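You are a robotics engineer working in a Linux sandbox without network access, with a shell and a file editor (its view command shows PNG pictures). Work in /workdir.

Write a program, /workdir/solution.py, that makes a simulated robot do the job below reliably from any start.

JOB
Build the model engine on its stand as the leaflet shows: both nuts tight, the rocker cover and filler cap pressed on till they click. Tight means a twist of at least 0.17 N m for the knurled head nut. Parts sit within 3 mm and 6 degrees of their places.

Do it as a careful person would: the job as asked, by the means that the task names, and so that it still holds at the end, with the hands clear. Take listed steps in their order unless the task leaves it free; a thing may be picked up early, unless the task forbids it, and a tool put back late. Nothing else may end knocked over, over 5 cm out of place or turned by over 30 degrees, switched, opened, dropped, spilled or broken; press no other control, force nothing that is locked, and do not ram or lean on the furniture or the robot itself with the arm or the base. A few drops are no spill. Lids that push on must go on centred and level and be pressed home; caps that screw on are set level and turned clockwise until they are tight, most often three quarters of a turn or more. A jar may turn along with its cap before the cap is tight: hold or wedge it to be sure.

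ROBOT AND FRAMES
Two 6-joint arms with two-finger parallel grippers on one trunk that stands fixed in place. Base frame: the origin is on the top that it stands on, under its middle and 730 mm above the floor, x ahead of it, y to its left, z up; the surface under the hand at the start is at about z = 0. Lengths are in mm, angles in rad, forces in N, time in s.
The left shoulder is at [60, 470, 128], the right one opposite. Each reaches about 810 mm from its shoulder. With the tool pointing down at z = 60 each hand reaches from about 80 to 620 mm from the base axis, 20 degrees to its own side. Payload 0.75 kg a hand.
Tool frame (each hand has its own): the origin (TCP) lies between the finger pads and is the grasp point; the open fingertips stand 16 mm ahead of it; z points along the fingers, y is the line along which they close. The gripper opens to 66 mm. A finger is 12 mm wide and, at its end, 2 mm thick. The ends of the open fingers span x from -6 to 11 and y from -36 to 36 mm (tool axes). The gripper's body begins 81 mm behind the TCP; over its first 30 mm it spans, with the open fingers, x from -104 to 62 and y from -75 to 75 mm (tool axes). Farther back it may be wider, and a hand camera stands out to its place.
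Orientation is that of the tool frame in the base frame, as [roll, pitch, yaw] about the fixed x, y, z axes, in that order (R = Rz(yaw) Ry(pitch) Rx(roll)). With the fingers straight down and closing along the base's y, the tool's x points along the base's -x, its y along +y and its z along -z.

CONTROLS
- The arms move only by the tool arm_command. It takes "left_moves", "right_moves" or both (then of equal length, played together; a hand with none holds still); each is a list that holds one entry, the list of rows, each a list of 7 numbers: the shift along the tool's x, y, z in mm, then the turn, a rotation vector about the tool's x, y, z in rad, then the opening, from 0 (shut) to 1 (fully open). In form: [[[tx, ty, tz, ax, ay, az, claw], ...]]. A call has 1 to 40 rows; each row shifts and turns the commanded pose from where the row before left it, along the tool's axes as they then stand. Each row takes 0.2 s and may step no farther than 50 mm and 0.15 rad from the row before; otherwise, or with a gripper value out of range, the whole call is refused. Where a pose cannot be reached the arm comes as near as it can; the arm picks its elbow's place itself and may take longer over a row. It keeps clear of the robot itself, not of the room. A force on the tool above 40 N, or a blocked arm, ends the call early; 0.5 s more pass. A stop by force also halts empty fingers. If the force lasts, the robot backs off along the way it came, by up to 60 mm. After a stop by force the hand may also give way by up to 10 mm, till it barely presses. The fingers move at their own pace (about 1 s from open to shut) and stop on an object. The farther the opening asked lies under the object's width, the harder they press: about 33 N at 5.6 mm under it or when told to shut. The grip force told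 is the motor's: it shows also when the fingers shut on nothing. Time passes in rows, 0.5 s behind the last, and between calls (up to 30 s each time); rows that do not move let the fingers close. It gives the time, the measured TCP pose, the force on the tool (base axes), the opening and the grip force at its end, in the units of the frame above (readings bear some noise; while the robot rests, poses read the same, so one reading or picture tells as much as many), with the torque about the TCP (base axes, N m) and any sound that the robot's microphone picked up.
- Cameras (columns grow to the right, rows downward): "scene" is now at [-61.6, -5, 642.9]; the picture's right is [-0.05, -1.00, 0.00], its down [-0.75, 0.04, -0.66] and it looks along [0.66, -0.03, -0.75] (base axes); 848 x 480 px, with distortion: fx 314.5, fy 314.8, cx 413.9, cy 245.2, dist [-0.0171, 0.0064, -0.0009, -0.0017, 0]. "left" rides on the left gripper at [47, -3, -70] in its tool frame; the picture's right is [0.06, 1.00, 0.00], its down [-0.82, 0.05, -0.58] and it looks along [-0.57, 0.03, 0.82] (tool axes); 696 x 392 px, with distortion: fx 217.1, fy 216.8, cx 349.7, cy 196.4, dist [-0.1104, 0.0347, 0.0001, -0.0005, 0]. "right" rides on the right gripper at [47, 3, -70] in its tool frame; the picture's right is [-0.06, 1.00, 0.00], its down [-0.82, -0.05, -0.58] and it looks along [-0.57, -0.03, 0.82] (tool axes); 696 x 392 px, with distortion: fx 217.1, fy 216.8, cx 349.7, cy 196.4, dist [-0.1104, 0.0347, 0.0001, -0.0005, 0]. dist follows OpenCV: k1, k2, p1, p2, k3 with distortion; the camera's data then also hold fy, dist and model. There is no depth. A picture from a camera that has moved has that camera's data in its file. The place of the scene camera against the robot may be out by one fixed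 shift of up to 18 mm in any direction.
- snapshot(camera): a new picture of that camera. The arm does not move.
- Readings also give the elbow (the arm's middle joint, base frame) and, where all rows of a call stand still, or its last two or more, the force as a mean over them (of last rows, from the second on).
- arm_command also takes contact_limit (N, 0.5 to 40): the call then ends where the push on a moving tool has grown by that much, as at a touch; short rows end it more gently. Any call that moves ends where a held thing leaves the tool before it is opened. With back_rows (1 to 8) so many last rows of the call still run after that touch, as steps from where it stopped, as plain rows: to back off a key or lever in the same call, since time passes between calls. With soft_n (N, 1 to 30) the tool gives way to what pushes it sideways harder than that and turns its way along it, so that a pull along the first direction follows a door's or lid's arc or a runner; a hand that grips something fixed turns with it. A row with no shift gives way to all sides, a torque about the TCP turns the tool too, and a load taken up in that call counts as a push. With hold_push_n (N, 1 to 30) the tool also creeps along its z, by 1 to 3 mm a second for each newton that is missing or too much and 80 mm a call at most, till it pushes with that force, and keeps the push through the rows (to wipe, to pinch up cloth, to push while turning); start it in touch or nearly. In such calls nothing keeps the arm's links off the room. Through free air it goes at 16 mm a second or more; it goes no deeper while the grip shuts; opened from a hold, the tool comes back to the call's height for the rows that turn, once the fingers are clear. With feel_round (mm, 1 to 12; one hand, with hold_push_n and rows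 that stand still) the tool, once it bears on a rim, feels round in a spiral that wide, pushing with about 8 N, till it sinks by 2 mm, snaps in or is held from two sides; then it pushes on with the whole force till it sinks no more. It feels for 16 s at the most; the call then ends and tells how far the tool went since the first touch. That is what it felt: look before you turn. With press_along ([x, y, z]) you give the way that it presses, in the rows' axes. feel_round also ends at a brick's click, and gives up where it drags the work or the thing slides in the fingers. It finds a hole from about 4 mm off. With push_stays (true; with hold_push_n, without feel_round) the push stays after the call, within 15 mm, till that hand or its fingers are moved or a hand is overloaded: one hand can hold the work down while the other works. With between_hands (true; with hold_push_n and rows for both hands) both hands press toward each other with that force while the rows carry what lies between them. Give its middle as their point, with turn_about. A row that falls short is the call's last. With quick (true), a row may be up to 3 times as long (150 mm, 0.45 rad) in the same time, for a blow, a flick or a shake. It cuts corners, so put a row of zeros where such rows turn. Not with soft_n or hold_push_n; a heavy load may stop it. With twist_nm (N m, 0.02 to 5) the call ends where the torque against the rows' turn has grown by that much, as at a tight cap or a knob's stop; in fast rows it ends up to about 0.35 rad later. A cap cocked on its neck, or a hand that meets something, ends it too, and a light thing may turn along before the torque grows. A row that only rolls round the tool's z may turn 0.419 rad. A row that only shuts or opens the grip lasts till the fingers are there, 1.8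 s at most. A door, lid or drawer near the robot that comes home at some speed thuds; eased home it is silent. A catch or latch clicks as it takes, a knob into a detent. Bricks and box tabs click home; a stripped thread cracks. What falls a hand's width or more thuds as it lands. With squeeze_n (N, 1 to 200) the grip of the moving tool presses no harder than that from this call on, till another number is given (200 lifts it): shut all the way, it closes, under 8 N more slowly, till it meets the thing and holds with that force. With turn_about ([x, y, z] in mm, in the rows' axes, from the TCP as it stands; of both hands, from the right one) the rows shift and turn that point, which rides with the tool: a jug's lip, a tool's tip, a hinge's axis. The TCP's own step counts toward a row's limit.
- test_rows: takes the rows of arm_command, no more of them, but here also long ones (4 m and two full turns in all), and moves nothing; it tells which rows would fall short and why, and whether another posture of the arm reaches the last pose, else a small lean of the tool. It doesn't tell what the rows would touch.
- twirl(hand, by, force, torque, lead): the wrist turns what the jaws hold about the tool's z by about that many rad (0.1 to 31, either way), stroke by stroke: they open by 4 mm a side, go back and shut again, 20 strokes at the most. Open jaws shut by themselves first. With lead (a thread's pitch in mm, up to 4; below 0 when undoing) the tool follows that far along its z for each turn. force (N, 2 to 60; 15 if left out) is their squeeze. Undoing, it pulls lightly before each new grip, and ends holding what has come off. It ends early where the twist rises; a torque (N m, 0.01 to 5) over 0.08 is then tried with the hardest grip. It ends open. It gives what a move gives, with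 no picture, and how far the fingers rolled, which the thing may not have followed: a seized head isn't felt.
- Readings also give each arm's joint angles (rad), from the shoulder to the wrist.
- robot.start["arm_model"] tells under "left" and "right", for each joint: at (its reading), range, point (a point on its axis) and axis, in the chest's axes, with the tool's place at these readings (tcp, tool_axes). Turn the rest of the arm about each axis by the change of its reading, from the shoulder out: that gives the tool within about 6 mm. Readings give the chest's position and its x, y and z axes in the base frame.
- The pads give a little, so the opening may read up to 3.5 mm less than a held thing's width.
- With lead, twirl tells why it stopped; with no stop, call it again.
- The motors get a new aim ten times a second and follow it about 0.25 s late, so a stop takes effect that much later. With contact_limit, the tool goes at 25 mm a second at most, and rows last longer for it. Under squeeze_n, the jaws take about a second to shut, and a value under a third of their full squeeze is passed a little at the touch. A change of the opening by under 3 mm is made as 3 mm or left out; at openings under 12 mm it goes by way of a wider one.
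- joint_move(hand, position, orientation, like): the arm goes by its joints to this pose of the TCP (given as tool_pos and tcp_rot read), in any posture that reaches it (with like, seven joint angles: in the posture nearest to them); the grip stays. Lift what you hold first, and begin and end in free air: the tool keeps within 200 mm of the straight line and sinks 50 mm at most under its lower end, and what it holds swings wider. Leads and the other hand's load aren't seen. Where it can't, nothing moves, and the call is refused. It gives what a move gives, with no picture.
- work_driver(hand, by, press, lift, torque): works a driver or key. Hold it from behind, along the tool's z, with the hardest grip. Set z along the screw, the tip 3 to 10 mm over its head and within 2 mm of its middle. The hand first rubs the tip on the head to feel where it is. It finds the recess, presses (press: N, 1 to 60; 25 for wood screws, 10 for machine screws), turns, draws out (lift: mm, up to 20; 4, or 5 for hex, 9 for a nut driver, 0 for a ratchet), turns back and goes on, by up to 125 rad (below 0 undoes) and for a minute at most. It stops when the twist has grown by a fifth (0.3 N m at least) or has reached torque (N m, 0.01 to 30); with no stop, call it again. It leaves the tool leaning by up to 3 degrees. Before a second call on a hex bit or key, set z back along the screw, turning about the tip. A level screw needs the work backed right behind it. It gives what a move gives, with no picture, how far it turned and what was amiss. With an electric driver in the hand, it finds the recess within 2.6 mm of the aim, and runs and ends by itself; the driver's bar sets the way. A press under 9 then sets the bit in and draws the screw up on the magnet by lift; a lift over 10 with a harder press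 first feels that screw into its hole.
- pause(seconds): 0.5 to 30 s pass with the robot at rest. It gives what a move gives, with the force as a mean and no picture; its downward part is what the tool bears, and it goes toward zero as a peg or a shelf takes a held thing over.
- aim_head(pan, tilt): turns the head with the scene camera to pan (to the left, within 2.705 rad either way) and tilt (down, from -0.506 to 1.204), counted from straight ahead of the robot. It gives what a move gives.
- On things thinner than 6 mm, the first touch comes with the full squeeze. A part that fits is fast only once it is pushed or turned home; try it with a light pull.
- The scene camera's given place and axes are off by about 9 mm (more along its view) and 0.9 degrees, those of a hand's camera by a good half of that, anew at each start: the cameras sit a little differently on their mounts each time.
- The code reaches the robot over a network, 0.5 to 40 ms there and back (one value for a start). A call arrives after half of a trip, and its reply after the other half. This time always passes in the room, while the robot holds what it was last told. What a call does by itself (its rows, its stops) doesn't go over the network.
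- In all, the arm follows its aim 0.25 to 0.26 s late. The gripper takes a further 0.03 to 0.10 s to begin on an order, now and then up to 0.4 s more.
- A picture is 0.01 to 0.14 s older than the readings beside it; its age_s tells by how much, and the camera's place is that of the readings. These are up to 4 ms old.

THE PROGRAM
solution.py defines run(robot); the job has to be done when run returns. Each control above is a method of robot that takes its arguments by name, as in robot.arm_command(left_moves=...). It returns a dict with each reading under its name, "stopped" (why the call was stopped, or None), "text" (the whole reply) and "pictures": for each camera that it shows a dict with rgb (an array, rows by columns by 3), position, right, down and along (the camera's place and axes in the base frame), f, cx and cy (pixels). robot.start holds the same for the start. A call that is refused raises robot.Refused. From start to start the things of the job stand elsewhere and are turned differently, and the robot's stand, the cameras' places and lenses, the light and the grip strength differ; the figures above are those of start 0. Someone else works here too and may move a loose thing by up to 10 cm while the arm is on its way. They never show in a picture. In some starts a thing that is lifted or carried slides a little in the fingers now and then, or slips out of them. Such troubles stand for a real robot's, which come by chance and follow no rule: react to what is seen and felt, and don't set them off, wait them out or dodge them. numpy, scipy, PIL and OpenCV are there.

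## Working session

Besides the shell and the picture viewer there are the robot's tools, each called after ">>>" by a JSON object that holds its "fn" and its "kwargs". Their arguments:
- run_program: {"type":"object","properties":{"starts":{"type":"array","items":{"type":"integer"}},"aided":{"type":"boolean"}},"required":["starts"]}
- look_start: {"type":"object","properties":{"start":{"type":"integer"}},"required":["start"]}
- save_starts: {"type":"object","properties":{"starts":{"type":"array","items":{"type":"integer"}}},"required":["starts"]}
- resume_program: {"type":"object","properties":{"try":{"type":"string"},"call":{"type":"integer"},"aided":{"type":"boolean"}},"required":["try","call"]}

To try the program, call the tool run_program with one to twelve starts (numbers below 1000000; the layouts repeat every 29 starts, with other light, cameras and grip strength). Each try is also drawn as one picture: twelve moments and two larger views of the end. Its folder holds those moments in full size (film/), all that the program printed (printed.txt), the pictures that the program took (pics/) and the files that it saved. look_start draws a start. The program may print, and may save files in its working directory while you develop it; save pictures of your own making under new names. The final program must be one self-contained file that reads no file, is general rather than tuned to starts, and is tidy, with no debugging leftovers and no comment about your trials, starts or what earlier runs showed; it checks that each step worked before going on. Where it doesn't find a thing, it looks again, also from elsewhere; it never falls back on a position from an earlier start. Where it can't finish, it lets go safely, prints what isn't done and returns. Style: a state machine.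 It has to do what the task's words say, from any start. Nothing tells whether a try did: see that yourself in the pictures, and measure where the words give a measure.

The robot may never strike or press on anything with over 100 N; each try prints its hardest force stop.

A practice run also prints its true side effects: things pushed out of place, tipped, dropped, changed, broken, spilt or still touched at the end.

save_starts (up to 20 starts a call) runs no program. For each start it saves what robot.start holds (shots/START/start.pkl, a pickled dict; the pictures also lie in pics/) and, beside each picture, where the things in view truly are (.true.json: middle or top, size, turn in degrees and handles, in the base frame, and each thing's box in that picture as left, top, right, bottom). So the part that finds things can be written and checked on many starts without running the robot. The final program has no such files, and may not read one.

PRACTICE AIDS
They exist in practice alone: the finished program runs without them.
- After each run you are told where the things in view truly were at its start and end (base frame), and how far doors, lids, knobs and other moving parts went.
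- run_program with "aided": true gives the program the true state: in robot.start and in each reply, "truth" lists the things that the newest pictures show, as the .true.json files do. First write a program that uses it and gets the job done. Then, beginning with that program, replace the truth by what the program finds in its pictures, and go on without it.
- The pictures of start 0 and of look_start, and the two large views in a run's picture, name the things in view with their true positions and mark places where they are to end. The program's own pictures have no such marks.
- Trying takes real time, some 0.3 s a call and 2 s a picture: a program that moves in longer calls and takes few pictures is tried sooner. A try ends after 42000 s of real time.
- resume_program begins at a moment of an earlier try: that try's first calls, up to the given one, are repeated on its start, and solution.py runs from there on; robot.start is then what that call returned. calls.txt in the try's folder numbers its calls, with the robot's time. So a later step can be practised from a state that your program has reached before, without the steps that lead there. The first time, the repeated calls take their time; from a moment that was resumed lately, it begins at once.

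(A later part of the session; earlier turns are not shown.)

```bash
cd /workdir && cat src/g_arm.py src/h_world.py
```

```text
from f_picture import *
# ----------------------------------------------------------------------------
# One arm: moving it in spite of friction, and what it feels
# ----------------------------------------------------------------------------


def camera_pose(data):
    axes = Rotation.from_matrix(np.array([data['right'], data['down'], data['along']]).T).as_matrix()
    return pose(data['position'], axes)


class Stopped(Exception):
    """A move ended early, or did not get where it should."""


class Arm:
    STIFFNESS = np.array([70, 250, 215, 80, 75, 12]) * 1e3
    BAND, BAND_PER_LEVER = np.array([3, 4, 7, 3, 1.5, 4.5]) / 1e3, np.array([0, 6, 0, 0, 0, 0]) / 1e3
    DROOP_PER_LEVER = np.array([0, -11, -11, 0, 0, 0]) / 1e3
    LEAST_RUN = np.array([8, 0, 0, 12, 12, 16]) / 1e3
    WRIST_REACH, ELBOW_ASIDE, TOUCH = 601.0, 545.0, 6.0
    MAST, MAST_ASIDE = np.array([-60.0, 0.0]), 95.0
    WIGGLE, WIGGLE_FORCE = 1.2, 1.2
    CREEP = 0.2  # how far the hand drifts outward in a step down

    def __init__(self, robot, side, belief):
        start = robot.start
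        self.robot, self.side = robot, side
        self.linkage = Linkage(start['arm_model'][side], np.array(start['chest position']))
        self.tool = TrueTool(belief, self.linkage)
        self.heard = ''
        self.read(start)
        self.mount = inverse(self.reading) @ camera_pose(start['pictures'][side])
        self.camera = Frame(belief, self.tool, self.mount, spread((3, 3, 7), 0.35))
        self.aim, self.aim_known = self.motors, False
        self.bias, self.rows_run = np.zeros(6), 0
        self.opening, self.calibrated = WIDEST, False

    def read(self, reply):
        self.reply = reply
        self.stands_at(pose(reply[self.side + '_tool_pos'],
                            Rotation.from_euler('xyz', reply[self.side + '_tcp_rot']).as_matrix()))
        self.width = reply[self.side + '_width']
        self.force, self.moment = (np.array(reply[self.side + name]) for name in ('_wrist_force', '_moment'))
        self.heard += str(reply.get('heard') or '')

    def stands_at(self, reading):
        self.reading, self.motors = reading, self.linkage.angles(reading)
        self.tool.moved_to(self.motors)

    def strain(self, world):
        """How near a pose lies to the arm's limits: 0 when easy, over 1 when out of reach."""
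        q = self.tool.motors_for(world)
        wrist = apply(world, -self.linkage.links[2] * Z)
        stretch = length(wrist - self.linkage.shoulder)
        to_mast = length(np.linspace(self.linkage.shoulder, wrist, 25)[:, :2] - self.MAST).min()
        elbow = self.linkage.shoulder[1] + self.linkage.links[0] * np.sin(q[1]) * np.sin(q[0])
        room = ((self.WRIST_REACH - stretch) / 25, (self.ELBOW_ASIDE + elbow) / 30, (to_mast - self.MAST_ASIDE) / 30,
                (2.75 - q[2]) / 0.3, (2.0 - abs(q[3])) / 0.5, (2.15 - q[4]) / 0.05, (q[4] - 0.2) / 0.3,
                (2.95 - abs(q[5])) / 0.4)
        return max(0.0, 1 - min(room))

    def may_go(self, world):
        """Asks the robot about a pose near the arm's foot or the camera's mast, as it keeps clear of them by itself."""
        points = apply(world, hand_points(WIDEST))
        to_foot, to_mast = self.linkage.shoulder * (1, 1, 0.1) - points, points * (-1, -1, 0)
        to_body = min(np.vstack([to_foot[length(to_foot).argmin()], to_mast[length(to_mast).argmin()]]), key=length)
        if length(to_body) > 150 or length(to_foot).min() < 105:
            return length(to_body) > 150
        goal = self.tool.motors_for(pose(4 * unit(to_body)) @ world)
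        way = [self.linkage.tool(q) for q in np.linspace(self.aim, goal, 10)]
        verdict = self.test(way)
        return 'the other arm' in verdict or not re.search(rf'short: row [\d, ]*{len(way) - 1} ', verdict)

    def has_room(self):
        """Whether the arm is free all round: where it is not, a move by its joints would take another posture."""
        way = [pose(14 * side) @ self.reading for side in (NIL, X, -X, Y, -Y, -Z)]
        return 'would meet' not in self.test(way) and self.motors[4] < 2.14

    def test(self, way):
        return self.robot.test_rows(**{self.side + '_moves': [self.rows_along(way)]})['text']

    def rows_along(self, way):
        return [twist_of(inverse(a) @ b).tolist() + [self.claw] for a, b in zip(way, way[1:])]

    def friction(self, q):
        """The middle and half the width of the band in which the aim may lead a joint without moving it."""
        levers = self.linkage.levers(q)
        return self.bias + self.DROOP_PER_LEVER * levers, self.BAND + self.BAND_PER_LEVER * np.abs(levers)

    def take_aim(self, aim):
        """Sets the aim outright, as a stop moves it and the reckoning of it drifts over many rows."""
        tool = self.linkage.tool(aim)
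        try:
            self.read(self.robot.joint_move(hand=self.side, position=tool[:3, 3].tolist(),
                                            orientation=Rotation.from_matrix(tool[:3, :3]).as_euler('xyz').tolist()))
        except self.robot.Refused:
            return
        self.aim_known, self.bias, self.rows_run = not self.reply['stopped'], np.zeros(6), 0
        self.aim = aim if self.aim_known else self.motors

    @property
    def claw(self):
        return float(np.clip(self.opening / WIDEST, 0, 1))

    def play(self, rows, **how):
        """Runs rows, and tells why they were stopped."""
        self.rows_run += len(rows)
        for first in range(0, len(rows), 40):
            self.read(self.robot.arm_command(**{self.side + '_moves': [rows[first:first + 40]]}, **how))
            if self.reply['stopped']:
                self.aim, self.aim_known = self.motors, False
                break
        return self.reply['stopped']

    def rows_to(self, aims):
        rows = []
        for aim in aims:
            a, b = self.linkage.tool(self.aim), self.linkage.tool(aim)
            step = twist_of(inverse(a) @ b)
            count = int(max(length(step[:3]) / 48, length(step[3:]) / 0.145)) + 1
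            rows += self.rows_along([blend(a, b, i / count) for i in range(count + 1)])
            self.aim = aim
        return rows

    def send(self, aims, still=0):
        if self.play(self.rows_to(aims + aims[-1:] * still)):
            raise Stopped(self.reply['stopped'])

    def aims_for(self, way):
        """Aims that lead each joint along a way of motor angles by as much as its friction takes."""
        if not self.aim_known and self.has_room():
            self.take_aim(self.motors + self.friction(self.motors)[0] - self.bias)
        lead, last, aims = 0, self.motors, []
        for q in way:
            middle, band = self.friction(q)
            lead, last = np.clip(lead + (q - last) / 0.0015, -1, 1), q
            aims.append(q + middle + lead * band)
        return aims

    def follow(self, way, still=0):
        """Moves through free air, and learns from where the joints come to rest."""
        before = way[-2] if len(way) > 1 else self.motors
        self.send(self.aims_for(way), still)
        if length(self.linkage.tool(way[-1])[:3, 3] - self.reading[:3, 3]) > 18:
            self.aim, self.aim_known = self.motors, False
            raise Stopped('the arm fell short')
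        if self.force[2] > self.TOUCH:
            return
        middle, band = self.friction(self.motors)
        lead = self.aim - self.motors - middle
        moved = np.abs(way[-1] - before) > 0.002
        self.bias += np.where(moved, 0.6 * (lead - band * np.sign(way[-1] - before)), lead - np.clip(lead, -band, band))
        self.bias = np.clip(self.bias, -0.035, 0.035)
        if self.rows_run > 300 and np.abs(self.bias).max() > 0.016:
            self.aim_known = False

    def straight_way(self, goal, stride):
        here = self.tool.world
        step = twist_of(inverse(here) @ goal)
        count = int(max(length(step[:3]) / stride, length(step[3:]) / 0.1) * 1.5) + 1
        return [self.tool.motors_for(blend(here, goal, s))
                for s in np.sin(np.linspace(0, np.pi / 2, count + 1)[1:]) ** 2]

    def go(self, goal, stride=25.0, still=0):
        self.follow(self.straight_way(goal, stride), still)

    def come_down(self, goal):
        """Comes to a pose afresh from above, each joint from the same side, as friction allows no small step."""
        q = self.tool.motors_for(goal)
        away = self.tool.motors_for(pose(11 * Z) @ goal) - q
        away += np.where(away < -0.004, -1, 1) * np.maximum(self.LEAST_RUN - np.abs(away), 0)
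        self.follow([q + share * away for share in (1, 1, 1, 0.65, 0.3, 0)])

    def settle(self, goal):
        """Comes down to a pose, and tells by how much it has missed it."""
        self.come_down(goal)
        if (self.tool.world - goal)[2, 3] > 1.7:
            self.push(goal)
        return (self.tool.world - goal)[:3, 3]

    def lead_for(self, force, point):
        """By how much the aim has to lead the joints for a force at a point of the tool."""
        force = self.tool.world[:3, :3].T @ force
        return self.linkage.jacobian(self.motors).T @ np.r_[force, cross(point, force)] / self.STIFFNESS

    def push(self, goal, force=NIL, point=NIL):
        """Goes towards a pose as far as it can, with a force to spare."""
        self.send([aim + self.lead_for(force, point) for aim in self.aims_for(self.straight_way(goal, 6))], 1)

    def wiggle(self, shift, point):
        """Pushes on by a short shift, and on the way presses a point of the tool lightly to each side in turn."""
        sides = np.vstack([ring(8)[np.arange(8) * 3 % 8], NIL])
        way = [self.tool.motors_for(pose(self.WIGGLE * side + share * shift) @ self.tool.world)
               for side, share in zip(sides, np.linspace(0.4, 1, len(sides)))]
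        aims = [aim + self.lead_for(self.WIGGLE_FORCE * side, point) for aim, side in zip(self.aims_for(way), sides)]
        self.send(list(np.repeat(aims, 2, axis=0)))

    def jaws(self, opening, squeeze=200):
        """Lets the arm go slack and moves the fingers. They open in short steps, as a tip may be caught on a part."""
        rows = self.rows_to(self.aims_for([self.motors]))
        for step in np.r_[np.arange(opening, self.width, -3.2)[:0:-1], opening]:
            self.opening = step
            rows.append([0.0] * 6 + [self.claw])
        if self.play(rows, squeeze_n=squeeze):
            raise Stopped(self.reply['stopped'])

    def roll(self, angle, pace=0.41, **how):
        """Turns the hand about its own axis to an angle of the last joint, and tells why it was stopped."""
        self.aims_for([])
        by = float(angle - self.aim[5])
        count = int(abs(by) / pace) + 1
        self.aim = np.r_[self.aim[:5], angle]
        return self.play([[0.0] * 5 + [by / count, self.claw]] * count, **how)
from g_arm import *
# ----------------------------------------------------------------------------
# The world: where the parts are believed to be, kept up to date by looking
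# ----------------------------------------------------------------------------


NUDGED, SHIFTED = spread((3, 3, 0.3), (0.2, 0.2, 2)), spread((30, 30, 0.5), (0.3, 0.3, 10))
ROLLED = spread((4, 4, 1), (1, 1, 4))


class Part(Frame):
    need = 0.4  # the share of its edges that has to agree with a picture

    def __init__(self, belief, kind):
        super().__init__(belief)
        self.kind, self.name = kind, kind.name
        self.found = self.mounted = False
        self.oversize = Oversize(belief, 0.25 / np.ptp(kind.shape.rows[:, :3], axis=0).max())

    def seen_from(self, camera):
        """The pose at which its shape should show, and its twist for a change of each state."""
        relative, slope = self.belief.between(camera, self)
        nearer = inverse(relative)[:3, 3] - self.kind.height / 2 * Z
        slope[:3, self.oversize.slots] += nearer[:, None]
        return relative @ pose(self.oversize.share * nearer), slope

    def seat_at(self, spot, sigma):
        self.put(self.parent, self.kind.most_like(spot, self.local), sigma)
        self.mounted = True

    @property
    def shape(self):
        return self.mounted and self.kind.sunk or self.kind.shape_at(self.world)

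    @property
    def middle(self):
        return apply(self.world, self.kind.height / 2 * Z)

    @property
    def pivot(self):
        """The axes in which it has leeway: those of the fingertips that hold it, or level ones on the table."""
        if self.held:
            return inverse(self.local) @ pose(12 * Z)
        return pose(self.kind.height / 2 * Z, self.world[:3, :3].T) if self.parent is GROUND else np.eye(4)

    @property
    def held(self):
        return isinstance(self.parent, TrueTool)


class View:
    """A picture with the camera that took it."""

    def __init__(self, world, camera, data):
        self.world, self.camera, self.picture = world, camera, Picture(data)
        self.fits = {}
        into = inverse(camera.world)
        for arm in world.arms:
            tool = into @ arm.tool.world
            pieces = [apply(tool, finger_points(arm.width, side)) for side in (-1, 1)]
            if arm.camera is not camera:
                pieces += [apply(tool, corners) for corners in PALM.pieces()]
                joints = apply(into, arm.linkage.chain(arm.motors)[1])
                pieces += [(joints[i:i + 2, None] + lattice(*[(-28, 28)] * 3)).reshape(-1, 3) for i in (1, 2)]
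            for corners in pieces:
                self.picture.paint(self.picture.blocked, corners, 4)

    def others(self, part):
        into = inverse(self.camera.world)
        open_host = part.parent if part and part.kind.sunk else None
        return [(other.shape, into @ other.world, 1.0) for other in self.world.present()
                if other not in (part, open_host)]

    def match(self, part, leeway=None):
        """Fits a part where it is believed to be, with more leeway if it may have moved."""
        relative, slope = part.seen_from(self.camera)
        loose = adjoint(part.pivot) * (0 if leeway is None else leeway)
        doubt = slope @ part.belief.cover @ slope.T + loose @ loose.T
        return best_fit(self.picture, part.shape, relative, doubt, self.others(part))

    def vouched_for(self, part):
        """Whether a large part that is mounted on it shows clearly where it should."""
        fits = (self.match(other) for other in self.world.present() if other.parent is part and other.kind.spans_studs)
        return any(fit.count > 50 and fit.share > 0.7 and fit.surprise < 3 for fit in fits)

    def shows(self, part):
        return part in self.fits and self.fits[part].good

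    def track(self, part, leeway=None, need=0.0):
        """Takes in where a part shows, and tells whether it did."""
        fit, moved = self.match(part), False
        if leeway is not None and fit.count >= Fit.FEWEST and (fit.share < 0.7 or fit.surprise > 4):
            loose = self.match(part, leeway)
            better = loose.share > (0.93 if fit.surprise > 4.5 else 1.35 if part.held else 1.15) * fit.share
            telling = loose.count >= max(0.5 * fit.count, min(40, fit.outline.facing / 4))
            if better and telling and not self.vouched_for(part):
                fit, moved = loose, True
        self.fits[part] = fit
        fit.good = bool(fit.share > max(need, part.need) + 0.1 * (fit.surprise > 4.5))
        if not fit.good:
            return False
        belief = self.world.belief
        if moved:
            part.loosen(leeway, part.pivot)
        if fit.surprise > 4.5:
            belief.cover[part.slots, part.slots] += np.outer(fit.shift, fit.shift) / 4
            self.camera.loosen(spread(0.05, 0.03))
            self.camera.parent.relax()
        belief.update(part.seen_from(self.camera)[1], fit.weight, fit.pull)
        return True


class World:
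    def __init__(self, robot):
        self.robot, self.belief = robot, Belief()
        self.arms = [Arm(robot, side, self.belief) for side in ('left', 'right')]
        self.scene, self.whites = Frame(self.belief), {}
        self.board, self.leaflet, self.stand = (Part(self.belief, kind) for kind in (BOARD, LEAFLET, STAND))
        self.parts = [Part(self.belief, kind) for kind in KINDS for _ in kind.seats]
        for arm in self.arms:
            self.check_mount(arm, robot.start['pictures'][arm.side])

    def present(self):
        return [part for part in [self.stand] + self.parts if part.found or part.mounted]

    def named(self, name):
        return next(part for part in [self.stand] + self.parts if part.name == name)

    def check_mount(self, arm, data):
        """Learns how a hand camera really sits from where its own fingers show."""
        relative, slope = self.belief.between(arm.camera, arm.tool)
        fit = best_fit(Picture(data), fingers_shape(arm.width), relative, slope @ self.belief.cover @ slope.T, ())
        if fit.share > 0.6:
            self.belief.update(slope, fit.weight, fit.pull)
        return fit.share > 0.6

    def view(self, arm=None):
        name = arm.side if arm else 'scene'
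        data = self.robot.snapshot(camera=name)['pictures'][name]
        if arm:
            arm.stands_at(camera_pose(data) @ inverse(arm.mount))
        return View(self, arm.camera if arm else self.scene, data)

    def look(self, arm, *focus):
        """Takes a picture, and takes in the parts in focus, each with its leeway, and then the large ones nearby."""
        view = self.view(arm)
        for sought in focus:
            view.track(*sought)
        for part in self.present():
            near = arm is None or length(part.middle - view.camera.world[:3, 3]) < 300
            if near and part.kind.ways != ROUND and not part.held and part not in view.fits:
                view.track(part, None, 0.5)
        return view

    def floor_at(self, place):
        return BOARD_TOP * (np.abs(apply(inverse(self.board.world), place)[..., :2]) < BOARD_HALF).all(-1)

    def edge_near(self, place):
        """The way out over the board's nearest edge, and how far beyond it a place lies."""
        local = apply(inverse(self.board.world), place)[:2]
        beyond = np.abs(local) - BOARD_HALF
        return self.board.world[:3, beyond.argmax()] * np.sign(local[beyond.argmax()]), beyond.max()
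```

```bash
cd /workdir && cat src/i_finding.py src/k_scout.py
```

```text
from h_world import *
# ----------------------------------------------------------------------------
# Finding the board and the parts without knowing where they are
# ----------------------------------------------------------------------------

BOARD_GRID = lattice(np.arange(-150, 151, 10), np.arange(-370, 371, 10), [BOARD_TOP])
CELL = 2.0
CELLS = lattice(np.arange(-280, 261, CELL), np.arange(-490, 491, CELL), [14]).reshape(-1, 491, 3)
LEVEL, LYING, LOOSE = spread((20, 20, 0.4), (0.2, 0.2, 8)), spread((1.5, 20, 20), (12, 2, 0.1)), spread((20, 20, 3), 8)


def find_board(view):
    """The board is the grey rectangle that has the green table all round it."""
    picture, board = view.picture, view.world.board
    into = inverse(view.camera.world)
    xs, ys = np.arange(60, 680, 4), np.arange(-600, 560, 4)
    colour = sample(picture.rgb, picture.project(apply(into, lattice(xs, ys, [BOARD_TOP]))).reshape(len(xs), -1, 2))
    green = colour @ np.float32([-0.5, 1, -0.5]) / (colour.sum(2) + 20)
    green = np.clip(green, *np.percentile(green, (25, 75)))
    best = []
    for turn in np.arange(-12, 13) * DEG:
        cells = apply(spin(-turn), lattice(np.arange(-220, 221, 4), np.arange(-420, 421, 4), [0]))
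        outside = (np.abs(cells[:, :2]) - BOARD_HALF).max(1).reshape(111, -1)
        pattern = np.sign(outside) * (np.abs(outside) < 22)
        pattern -= np.abs(pattern) * pattern.sum() / np.abs(pattern).sum()
        _, score, _, (j, i) = cv2.minMaxLoc(cv2.matchTemplate(green.astype('f4'), pattern.astype('f4'), cv2.TM_CCORR))
        best.append((score, turn, xs[i] + 220, ys[j] + 420))
    _, turn, x, y = max(best)
    board.put(GROUND, pose((x, y, 0)) @ spin(turn), spread((14, 14, 0.1), (0.01, 0.01, 1.5)))
    board.found = view.track(board)
    return board.found


def find_leaflet(view):
    """The leaflet stands somewhere behind the board."""
    leaflet = view.world.leaflet

    def put_at(aside):
        leaflet.put(view.world.board, pose((178, aside, 0)), spread((14, 22, 1), (0.1, 1, 2)))
        return view.match(leaflet).share

    put_at(max(range(-200, 201, 50), key=put_at))
    view.track(leaflet)


def enter(view, part, seen, sigma):
    """Puts a part into the belief at the pose where a picture shows it."""
    belief = view.world.belief
    part.put(GROUND, seen, sigma)
    part.mounted = False
    relative, slope = part.seen_from(view.camera)
    fit = view.fits[part] = Fit(view.picture, part.shape, relative, slope @ belief.cover @ slope.T, relative,
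                                view.others(part), (4, 3, 2, 1.5))
    part.found = bool(fit.share > 0.3)
    if part.found:
        belief.update(slope, fit.weight, fit.pull)
    return part.found


@dataclass
class Sighting:
    merit: float
    kind: Kind
    world: np.ndarray
    sigma: np.ndarray
    odds: float
    span: float = 0.0   # how many pixels of edge it explains

    @property
    def middle(self):
        return apply(self.world, self.kind.height / 2 * Z)

    def rests_like(self, other):
        return self.kind is other.kind and self.world[:3, 2] @ other.world[:3, 2] >= 0.85


class Finder:
    """Explains the sharp edges in a picture that belong to nothing known as missing parts."""

    def __init__(self, view):
        self.view, self.world, self.picture, self.eye = view, view.world, view.picture, view.camera.world
        world, picture, board = self.world, self.picture, self.world.board.world
        self.into, self.others = inverse(self.eye), view.others(None)
        grid = apply(self.into @ board, BOARD_GRID)
        grid = grid[picture.shows(grid)]
        if len(grid) > 300:
            world.whites[view.camera] = np.median(sample(picture.rgb, picture.project(grid)[None])[0], 0) + 1
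        self.white = world.whites.get(view.camera, np.full(3, 100.0))
        self.scale = picture.focal[0] / (1.15 * self.eye[2, 3])
        self.known = picture.blocked.copy()
        pieces = [apply(board, corners) for corners in FIXTURES.pieces()] + ROBOT.pieces()
        pieces += [apply(board, lattice((x - 3, x + 3), (y - 3, y + 3), (0, BOARD_TOP)))
                   for x, y in BOARD_HALF * lattice((-1, 1), (-1, 1))]
        for corners in pieces:
            picture.paint(self.known, apply(self.into, corners), round(2.4 + 2 * self.scale))
        for part in world.present():
            self.explain(part)
        self.cells = apply(board, CELLS)
        seen = apply(self.into, self.cells)
        behind = inverse(world.leaflet.world)
        self.pixels = picture.project(seen)
        self.shown = picture.shows(seen) & (length(seen) < 1.7 * self.eye[2, 3] + 20)
        self.shown[self.shown] = ~LEAFLET.shape.hides(apply(behind, self.cells[self.shown]),
                                                      apply(behind, self.eye[:3, 3]), 2 + 3 / self.scale)

    def explain(self, part):
        for corners in part.shape.pieces():
            self.picture.paint(self.known, apply(self.into @ part.world, corners), round(2.4 + 3 * self.scale))

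    def bare(self):
        """The cells of the table that this picture shows."""
        return self.shown & (sample(self.known, self.pixels, cv2.INTER_NEAREST) == 0)

    def spots(self, size):
        """Places round which unexplained edges run in all directions, the clearest first."""
        gx, gy = self.picture.slope(1)
        xx, xy, yy = ((a * b).sum(2) for a, b in ((gx, gx), (gx, gy), (gy, gy)))
        sharp = np.sqrt(xx + yy) + 1e-6
        weight = np.clip(sharp - max(0.15, 3 * np.median(sharp)), 0, 1) / sharp ** 2 * (self.known == 0)
        xx, xy, yy = (cv2.GaussianBlur(sample(weight * t, self.pixels) * self.bare(), (0, 0), 0.45 * size / CELL)
                      for t in (xx, xy, yy))
        odd, spots = (xx + yy - np.hypot(xx - yy, 2 * xy)) * np.sqrt(self.scale), []
        peaks = odd * (odd == cv2.dilate(odd, np.ones((7, 7))))
        while len(spots) < 40 and peaks.max() > 0.06:
            column, row = cv2.minMaxLoc(peaks)[3]
            spots.append((float(peaks.max()), self.cells[row, column]))
            cv2.circle(peaks, (column, row), round(size / CELL), 0, -1)
        return spots

    def on_level(self, pixel, height):
        """Where the ray through a pixel meets a level plane."""
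        ray = self.eye[:3, :3] @ self.picture.rays(pixel)[0]
        return self.eye[:3, 3] + ray * (height - self.eye[2, 3]) / min(ray[2], -0.01)

    def attitudes(self, kind, place):
        """The ways in which a part may rest near a place: axes, how firmly they are known, and how likely."""
        headings = [0] if kind.ways == ROUND else np.arange(0, 360 / kind.ways, 7.5) * DEG
        ways = [(rot(heading * Z), LEVEL, 1.0) for heading in headings]
        out, beyond = self.world.edge_near(place)
        if kind.ways == ROUND:
            for heading in np.arange(0, 360, 20) * DEG:
                toppled = np.cos(heading) > 0.7 and beyond > 0
                ways += [(rot((bearing(out) + heading) * Z) @ rot(90 * DEG * Y), LYING, 0.98 if toppled else 0.88)]
            ways += [(rot(np.pi * Y), LEVEL, 0.9)]
        if abs(beyond) < kind.size + 8 and kind.height < 20 and kind.name != 'gasket':
            tilts = (12, 26, 40, 54) if kind.ways == ROUND else (8, 18)
            ways += [(rot(tilt * DEG * cross(Z, out)) @ rot((bearing(out) + heading) * Z), LOOSE, 0.93)
                     for tilt in tilts for heading in headings]
        return ways

    def rested(self, kind, axes, pixel):
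        """The pose with these axes that rests on the board or the table, with its middle at a pixel."""
        bulk = (kind.shape.corners - kind.height / 2 * Z) @ axes.T
        height, slanted = BOARD_TOP / 2 - bulk[:, 2].min(), 0.03 < abs(axes[2, 2]) < 0.998
        for _ in range(2):
            under = self.world.floor_at(self.on_level(pixel, height) + bulk * (1 if slanted else 0.5))
            height = (under - bulk[:, 2]).max() + {'gasket': RISERS, 'stand': FEET}.get(kind.name, 0)
        return pose(self.on_level(pixel, height), axes) @ pose(-kind.height / 2 * Z)

    def tint_match(self, kind, relative):
        """How well the colours at a pose are those of a kind, from 0 to 1."""
        paints = kind.shape_at(self.eye @ relative).paints
        points = apply(relative, paints[:, :3])
        shown = ((unit(points) * (paints[:, 3:6] @ relative[:3, :3].T)).sum(1) < -0.25) & self.picture.shows(points)
        if not shown.any():
            return 0.7
        colour = sample(self.picture.rgb, self.picture.project(points[shown])[None])[0] / self.white + 0.01
        chroma, tint = colour / colour.sum(1)[:, None] - 1 / 3, paints[shown, 6:]
        alike = np.exp(-(length(unit(chroma) - unit(tint)) / 0.5) ** 2)
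        alike *= np.clip(length(chroma) / (0.35 * length(tint) + 1e-9), 0, 1)
        alike = np.where(tint.any(1), alike, np.exp(-(length(chroma) / 0.08) ** 2))
        return np.maximum(alike, 0.7 * ((colour * self.white).min(1) > 200)).mean()

    def rib_match(self, kind, ribs, relative):
        """Tells the ends of a lying part apart: 1 where the shade changes more at its ribs than at the other end."""
        if ribs is None:
            return 1.0
        facing = 6.5 * apply(spin(bearing(inverse(relative)[:3, 3])), ring(18)[np.arange(-2, 3)])
        low, high = (sample(self.picture.rgb, self.picture.project(apply(relative, facing + zs[:, None, None] * Z)))
                     for zs in np.r_[ribs, kind.height - ribs] + [[-0.8], [0.8]])
        here, there = np.abs(high - low).reshape(2, -1).mean(1) + 2
        return min(1.0, here / (1.6 * there))

    def judge(self, guess, turning=10):
        """Draws a guessed sighting onto the picture, turning it by about so many degrees at most, and rates it."""
        kind, start = guess.kind, self.into @ guess.world
        shape = kind.shape_at(guess.world)
        doubt = np.diag(np.minimum(np.hypot(guess.sigma, spread(2, 0.7)), spread(5, turning)) ** 2)
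        fit = Fit(self.picture, shape, start, doubt, start, self.others, (4, 3, 3, 2, 1.5))
        if not fit.share:
            return replace(guess, merit=0.0, span=0.0)
        whole = fit.count / fit.outline.facing
        looks = self.tint_match(kind, fit.relative) * self.rib_match(kind, shape.ribs, fit.relative)
        turn = rotvec(start[:3, :3].T @ fit.relative[:3, :3]) * (guess.sigma[3:] > 3 * DEG)
        middle = self.picture.project(apply(fit.relative, kind.height / 2 * Z))
        gaps = np.minimum(length(np.diff(fit.outline.pixels, axis=0)), 2.5 * fit.outline.scale[1:])
        return replace(guess, merit=fit.share * guess.odds * np.sqrt(looks * whole), span=gaps @ fit.hits[1:],
                       world=self.rested(kind, guess.world[:3, :3] @ rot(turn), middle))

    def sight(self, kinds, place):
        """The best explanations of what shows at a place."""
        trials, sightings = [], []
        pixel = self.picture.project(apply(self.into, place))
        scale = self.picture.focal[0] / length(place - self.eye[:3, 3])
        for kind in kinds:
            radius = (0.8 * max(kind.size, kind.height / 2) + 8) * scale
            step = max(2.0, 2 * scale, radius / 14)
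            shifts = lattice(*[np.arange(-radius, radius + 1, step)] * 2)
            shifts = shifts[length(shifts) <= 1.05 * radius]
            for axes, sigma, odds in self.attitudes(kind, place):
                outline = Outline(self.picture, kind.shape_at(axes), self.into @ self.rested(kind, axes, pixel), ())
                if len(outline.points) >= 30:
                    pick = np.unique(np.linspace(0, len(outline.points) - 1, 50).astype(int))
                    scores = outline.scores(outline.pixels[pick] + shifts[:, None], pick, round(step / 2))
                    guess = self.rested(kind, axes, pixel + shifts[scores.argmax()])
                    tint = 0.2 + 0.8 * np.sqrt(self.tint_match(kind, self.into @ guess))
                    trials.append(Sighting(scores.max() * odds * tint, kind, guess, sigma, odds))
        trials = best_first(trials)
        for kind in kinds:
            sightings += [self.judge(trial) for trial in [trial for trial in trials if trial.kind is kind][:6]
                          if trial.merit > max(0.6 * trials[0].merit, 0.15)]
        return sightings

    def sight_near(self, kinds, place):
        """The best explanations first, sought once more round the best one where that lies off the place."""
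        sightings = self.sight(kinds, place)
        if sightings and length(((middle := ranked(sightings)[0].middle) - place)[:2]) > 7:
            sightings += self.sight(kinds, middle)
        return ranked(sightings)


def best_first(sightings):
    return sorted(sightings, key=lambda sighting: -sighting.merit)


def ranked(sightings):
    """The best first, where those that explain less of the picture than others count for less."""
    most = max([sighting.span for sighting in sightings], default=0) + 1e-6
    return best_first(replace(sighting, merit=sighting.merit * np.sqrt(sighting.span / most)) for sighting in sightings)


def distinct(sightings):
    """Leaves out those that say the same as an earlier one."""
    return [sighting for i, sighting in enumerate(sightings) if not any(
        sighting.rests_like(other) and length(sighting.middle - other.middle) < 2 for other in sightings[:i])]
from j_plan import *
# ----------------------------------------------------------------------------
# Looking about: the survey, the arms' calibration, and the search for parts
# ----------------------------------------------------------------------------


@dataclass(eq=False)
class Lead:
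    """Something unexplained, and from where it was seen."""
    strength: float
    place: np.ndarray
    eye: np.ndarray

    def as_top_of(self, kind):
        """Where a tall part's middle is, if its top was all that showed."""
        ray = self.eye - self.place
        return self.place + ray / ray[2] * (BOARD_TOP + kind.height - self.place[2]) - kind.height / 2 * Z


class Scout:
    def __init__(self, world):
        self.world, self.leads, self.blanks, self.doubtful = world, [], [], {}
        self.unseen = np.ones(CELLS.shape[:2], np.float32)

    def missing(self, large=False):
        parts = [part for part in [self.world.stand] + self.world.parts if not part.found]
        return list(dict.fromkeys(part.kind for part in parts if not large or part.kind.ways != ROUND))

    def sought(self):
        return list(dict.fromkeys(self.missing() + [part.kind for part in self.doubtful]))

    def vacancy(self, sighting):
        """The part that a sighting may be: a missing one, or else one that was seen far less clearly."""
        parts = [part for part in [self.world.stand] + self.world.parts if not part.found]
        parts += [part for part in sorted(self.doubtful, key=self.doubtful.get)
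                  if self.doubtful[part] < sighting.merit - 0.1]
        return next((part for part in parts if part.kind is sighting.kind), None)

    def adopt(self, view, sighting):
        world, part, sigma = self.world, self.vacancy(sighting), sighting.sigma
        self.doubtful.pop(part, None)
        overlooked = length(sighting.middle - part.middle) < 5 and sighting.world[:3, 2] @ part.world[:3, 2] > 0.85
        part.need = max(part.need - 0.07, 0.26) if overlooked else Part.need
        if np.ptp(world.floor_at(apply(sighting.world, 1.2 * part.kind.shape.corners))):
            sigma = np.hypot(sigma, spread(3 if part.kind.ways == ROUND else 1.5, (1.2, 1.2, 0)))
        if enter(view, part, sighting.world, sigma):
            if sighting.merit < 0.5:
                self.doubtful[part] = sighting.merit
            into = inverse(part.world)
            self.leads = [lead for lead in self.leads if not part.kind.shape.hides(
                apply(into, [lead.place + 15 * unit(lead.place - lead.eye)]), apply(into, lead.eye), 6)[0]]
        return part

    def survey(self, pan):
        """Finds the board, the leaflet and the large parts with the scene camera."""
        world = self.world
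        world.robot.aim_head(pan=pan, tilt=1.0)
        data = world.robot.snapshot(camera='scene')['pictures']['scene']
        world.scene.put(GROUND, camera_pose(data), spread((11, 10, 13), 0.85))
        view = View(world, world.scene, data)
        if not (view.track(world.board) if world.board.found else find_board(view)):
            return
        find_leaflet(view)
        for part in world.present():
            if part.kind.ways != ROUND:
                view.track(part)
        self.find_large(view)

    def find_large(self, view):
        for kind in sorted(self.missing(True), key=lambda kind: -kind.size):
            finder, sightings = Finder(view), []
            for _, place in finder.spots(np.clip(0.7 * kind.size, 28, 50))[:14]:
                sightings += finder.sight([kind], place)
                if any(sighting.merit > 0.75 for sighting in sightings):
                    break
            best = max(sightings, key=lambda sighting: sighting.merit, default=None)
            if best and best.merit > 0.42:
                self.adopt(view, best)

    def calibrate(self, arm):
        """Learns an arm's errors by looking at known parts in several postures; tells in how many it saw them."""
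        world, shoulder, seen = self.world, arm.linkage.shoulder, 0
        near = min((part for part in world.present() if part.name in ('stand', 'block', 'head')),
                   key=lambda part: length(part.middle - shoulder))
        for part, turn, lean, height in ((near, -70, 0, 150), (near, 60, 0, 135), (world.stand, 100, 25, 190),
                                         (world.stand, 0, 20, 190), (world.stand, -100, 25, 190)):
            out = unit((part.middle - shoulder) * (1, 1, 0))
            axes = rot(bearing(out) * Z) @ rot(-lean * DEG * Y) @ rot(turn * DEG * Z) @ DOWN
            place = part.middle * (1, 1, 0) + height * (Z - 0.7 * np.tan(lean * DEG) * out)
            fly(world, arm, lifted(arm, pose(place, axes)))
            seen += any(fit.good for fit in world.look(arm, (part, SHIFTED)).fits.values())
            if not turn:
                world.check_mount(arm, world.robot.snapshot(camera=arm.side)['pictures'][arm.side])
        return seen

    def note(self, finder):
        """Keeps what a picture leaves unexplained, and what it shows to be bare."""
        self.unseen *= 1 - finder.bare() * (0.6 if finder.view.camera is self.world.scene else 0.9)
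        for strength, place in finder.spots(20):
            if all(length(place - old) > 18 for old in self.blanks + [lead.place for lead in self.leads]):
                self.leads.append(Lead(strength, place, finder.eye[:3, 3]))

    def notice_absent(self, view):
        """Takes a loose part as missing where a picture should show it well and does not."""
        absent = [part for part, fit in view.fits.items() if part in self.world.present() and not part.mounted
                  and fit.count > 100 and fit.share < 0.2]
        for part in absent:
            part.found = False
        return bool(absent)

    def overview(self):
        park(self.world)
        view = self.world.look(None, (self.world.board, None))
        self.notice_absent(view)
        self.find_large(view)
        self.note(Finder(view))

    def search(self, most):
        """Inspects so many places at most, till no part is missing, and all clear leads while one is in doubt."""
        self.leads, self.blanks, self.doubtful, overviews = [], [], {}, 0
        self.unseen[:] = 1
        for _ in range(most + 1 + most // 5):
            if not self.missing() and not (self.doubtful and self.clear_leads()):
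                break
            if len(self.blanks) >= 5 * overviews:
                self.overview()
                overviews += 1
            else:
                self.inspect(self.next_lead())

    def clear_leads(self):
        return [lead for lead in self.leads if lead.strength > 0.2]

    def next_lead(self):
        """The clear lead nearest to where a part was lost; failing that, the place that has been seen least."""
        world = self.world
        lost = next((part.middle for part in world.parts if not part.found and part.local[:3, 3].any()), 3000 * Y)
        if clear := self.clear_leads():
            return min(clear, key=lambda lead: length((lead.place - lost)[:2]) - 300 * min(lead.strength, 0.35))
        cells = apply(world.board.world, CELLS)
        beyond = np.maximum((np.abs(CELLS[..., :2]) - BOARD_HALF).max(2), 0)
        chance = self.unseen * (Relief(world).clearance(cells) > 8) * np.exp(-(beyond / 70) ** 2)
        chance *= 1 + 4 * np.exp(-(length((cells - lost)[..., :2]) / 100) ** 2)
        chance = cv2.GaussianBlur(chance, (0, 0), 12 / CELL)
        faint = max(self.leads, key=lambda lead: lead.strength, default=None)
        if faint and faint.strength > 0.25 * chance.max():
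            return faint
        place = cells[np.unravel_index(chance.argmax(), chance.shape)]
        return Lead(0, place, place + Z)

    def inspect(self, lead):
        """Looks at a place, from several sides where in doubt, and adopts the missing part that is there."""
        world, place, finders, guesses, best = self.world, lead.place, [], [], None
        self.leads = [other for other in self.leads if length(other.place - place) > 10]
        self.unseen[length(apply(world.board.world, CELLS) - place) < 20] *= 0.3
        crowded = any(length(other.place - place) < 90 for other in self.clear_leads())
        tallest = max(kind.height for kind in self.sought())
        for least, margin in ((0.55, 0.12), (0.36, 0.06), (0.31, 0)):
            lowest = 55 if best and best.kind.height < 40 and not crowded else max(85, tallest + 25)
            view = visit(world, place, (world.board, None), lowest=lowest, unlike=[old.eye[:3, 3] for old in finders])
            if not view:
                break
            if self.notice_absent(view):
                self.leads.append(lead)
                return self.overview()
            finder = Finder(view)
            finders.append(finder)
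            spots = [spot for _, spot in finder.spots(20) if length(spot - place) < 35]
            spot = next((spot for spot in spots if length(spot - place) < 25), spots[0] if spots else place)
            guesses += distinct(finder.sight_near(self.sought(), spot))[:5]
            for kind in self.sought():
                if kind.height > 40 and all(guess.merit < 0.45 for guess in guesses):
                    guesses += [guess for guess in finder.sight([kind], lead.as_top_of(kind)) if guess.merit > 0.36]
            guesses = ranked([agreed(finders, guess) for guess in guesses]) if finders[1:] else best_first(guesses)
            if not guesses or (guesses[0].merit < 0.3 and not spots):
                break
            best = guesses[0]
            rivals = [guess.merit for guess in guesses
                      if length(guess.middle - best.middle) < 15 and not guess.rests_like(best)]
            print('   sight', [(g.kind.name, round(tilt_of(g.world) / DEG), round(float(g.merit), 2)) for g in guesses[:4]])  # DEBUG
            if best.merit >= max(least, max(rivals, default=0) + margin) and (best.sigma is LEVEL or finders[1:]):
                if self.vacancy(best) and self.adopt(view, best).found:
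                    return self.note(Finder(view))
            if best.merit > 0.36:
                place = np.r_[best.middle[:2], place[2]]
        self.blanks.append(lead.place)
        for finder in finders[:1]:
            self.note(finder)


def agreed(finders, guess):
    """A sighting as several pictures rate it together."""
    verdicts = [finder.judge(guess, 3) for finder in finders]
    return replace(verdicts[-1], merit=np.mean([verdict.merit for verdict in verdicts]),
                   span=sum(verdict.span for verdict in verdicts))
```

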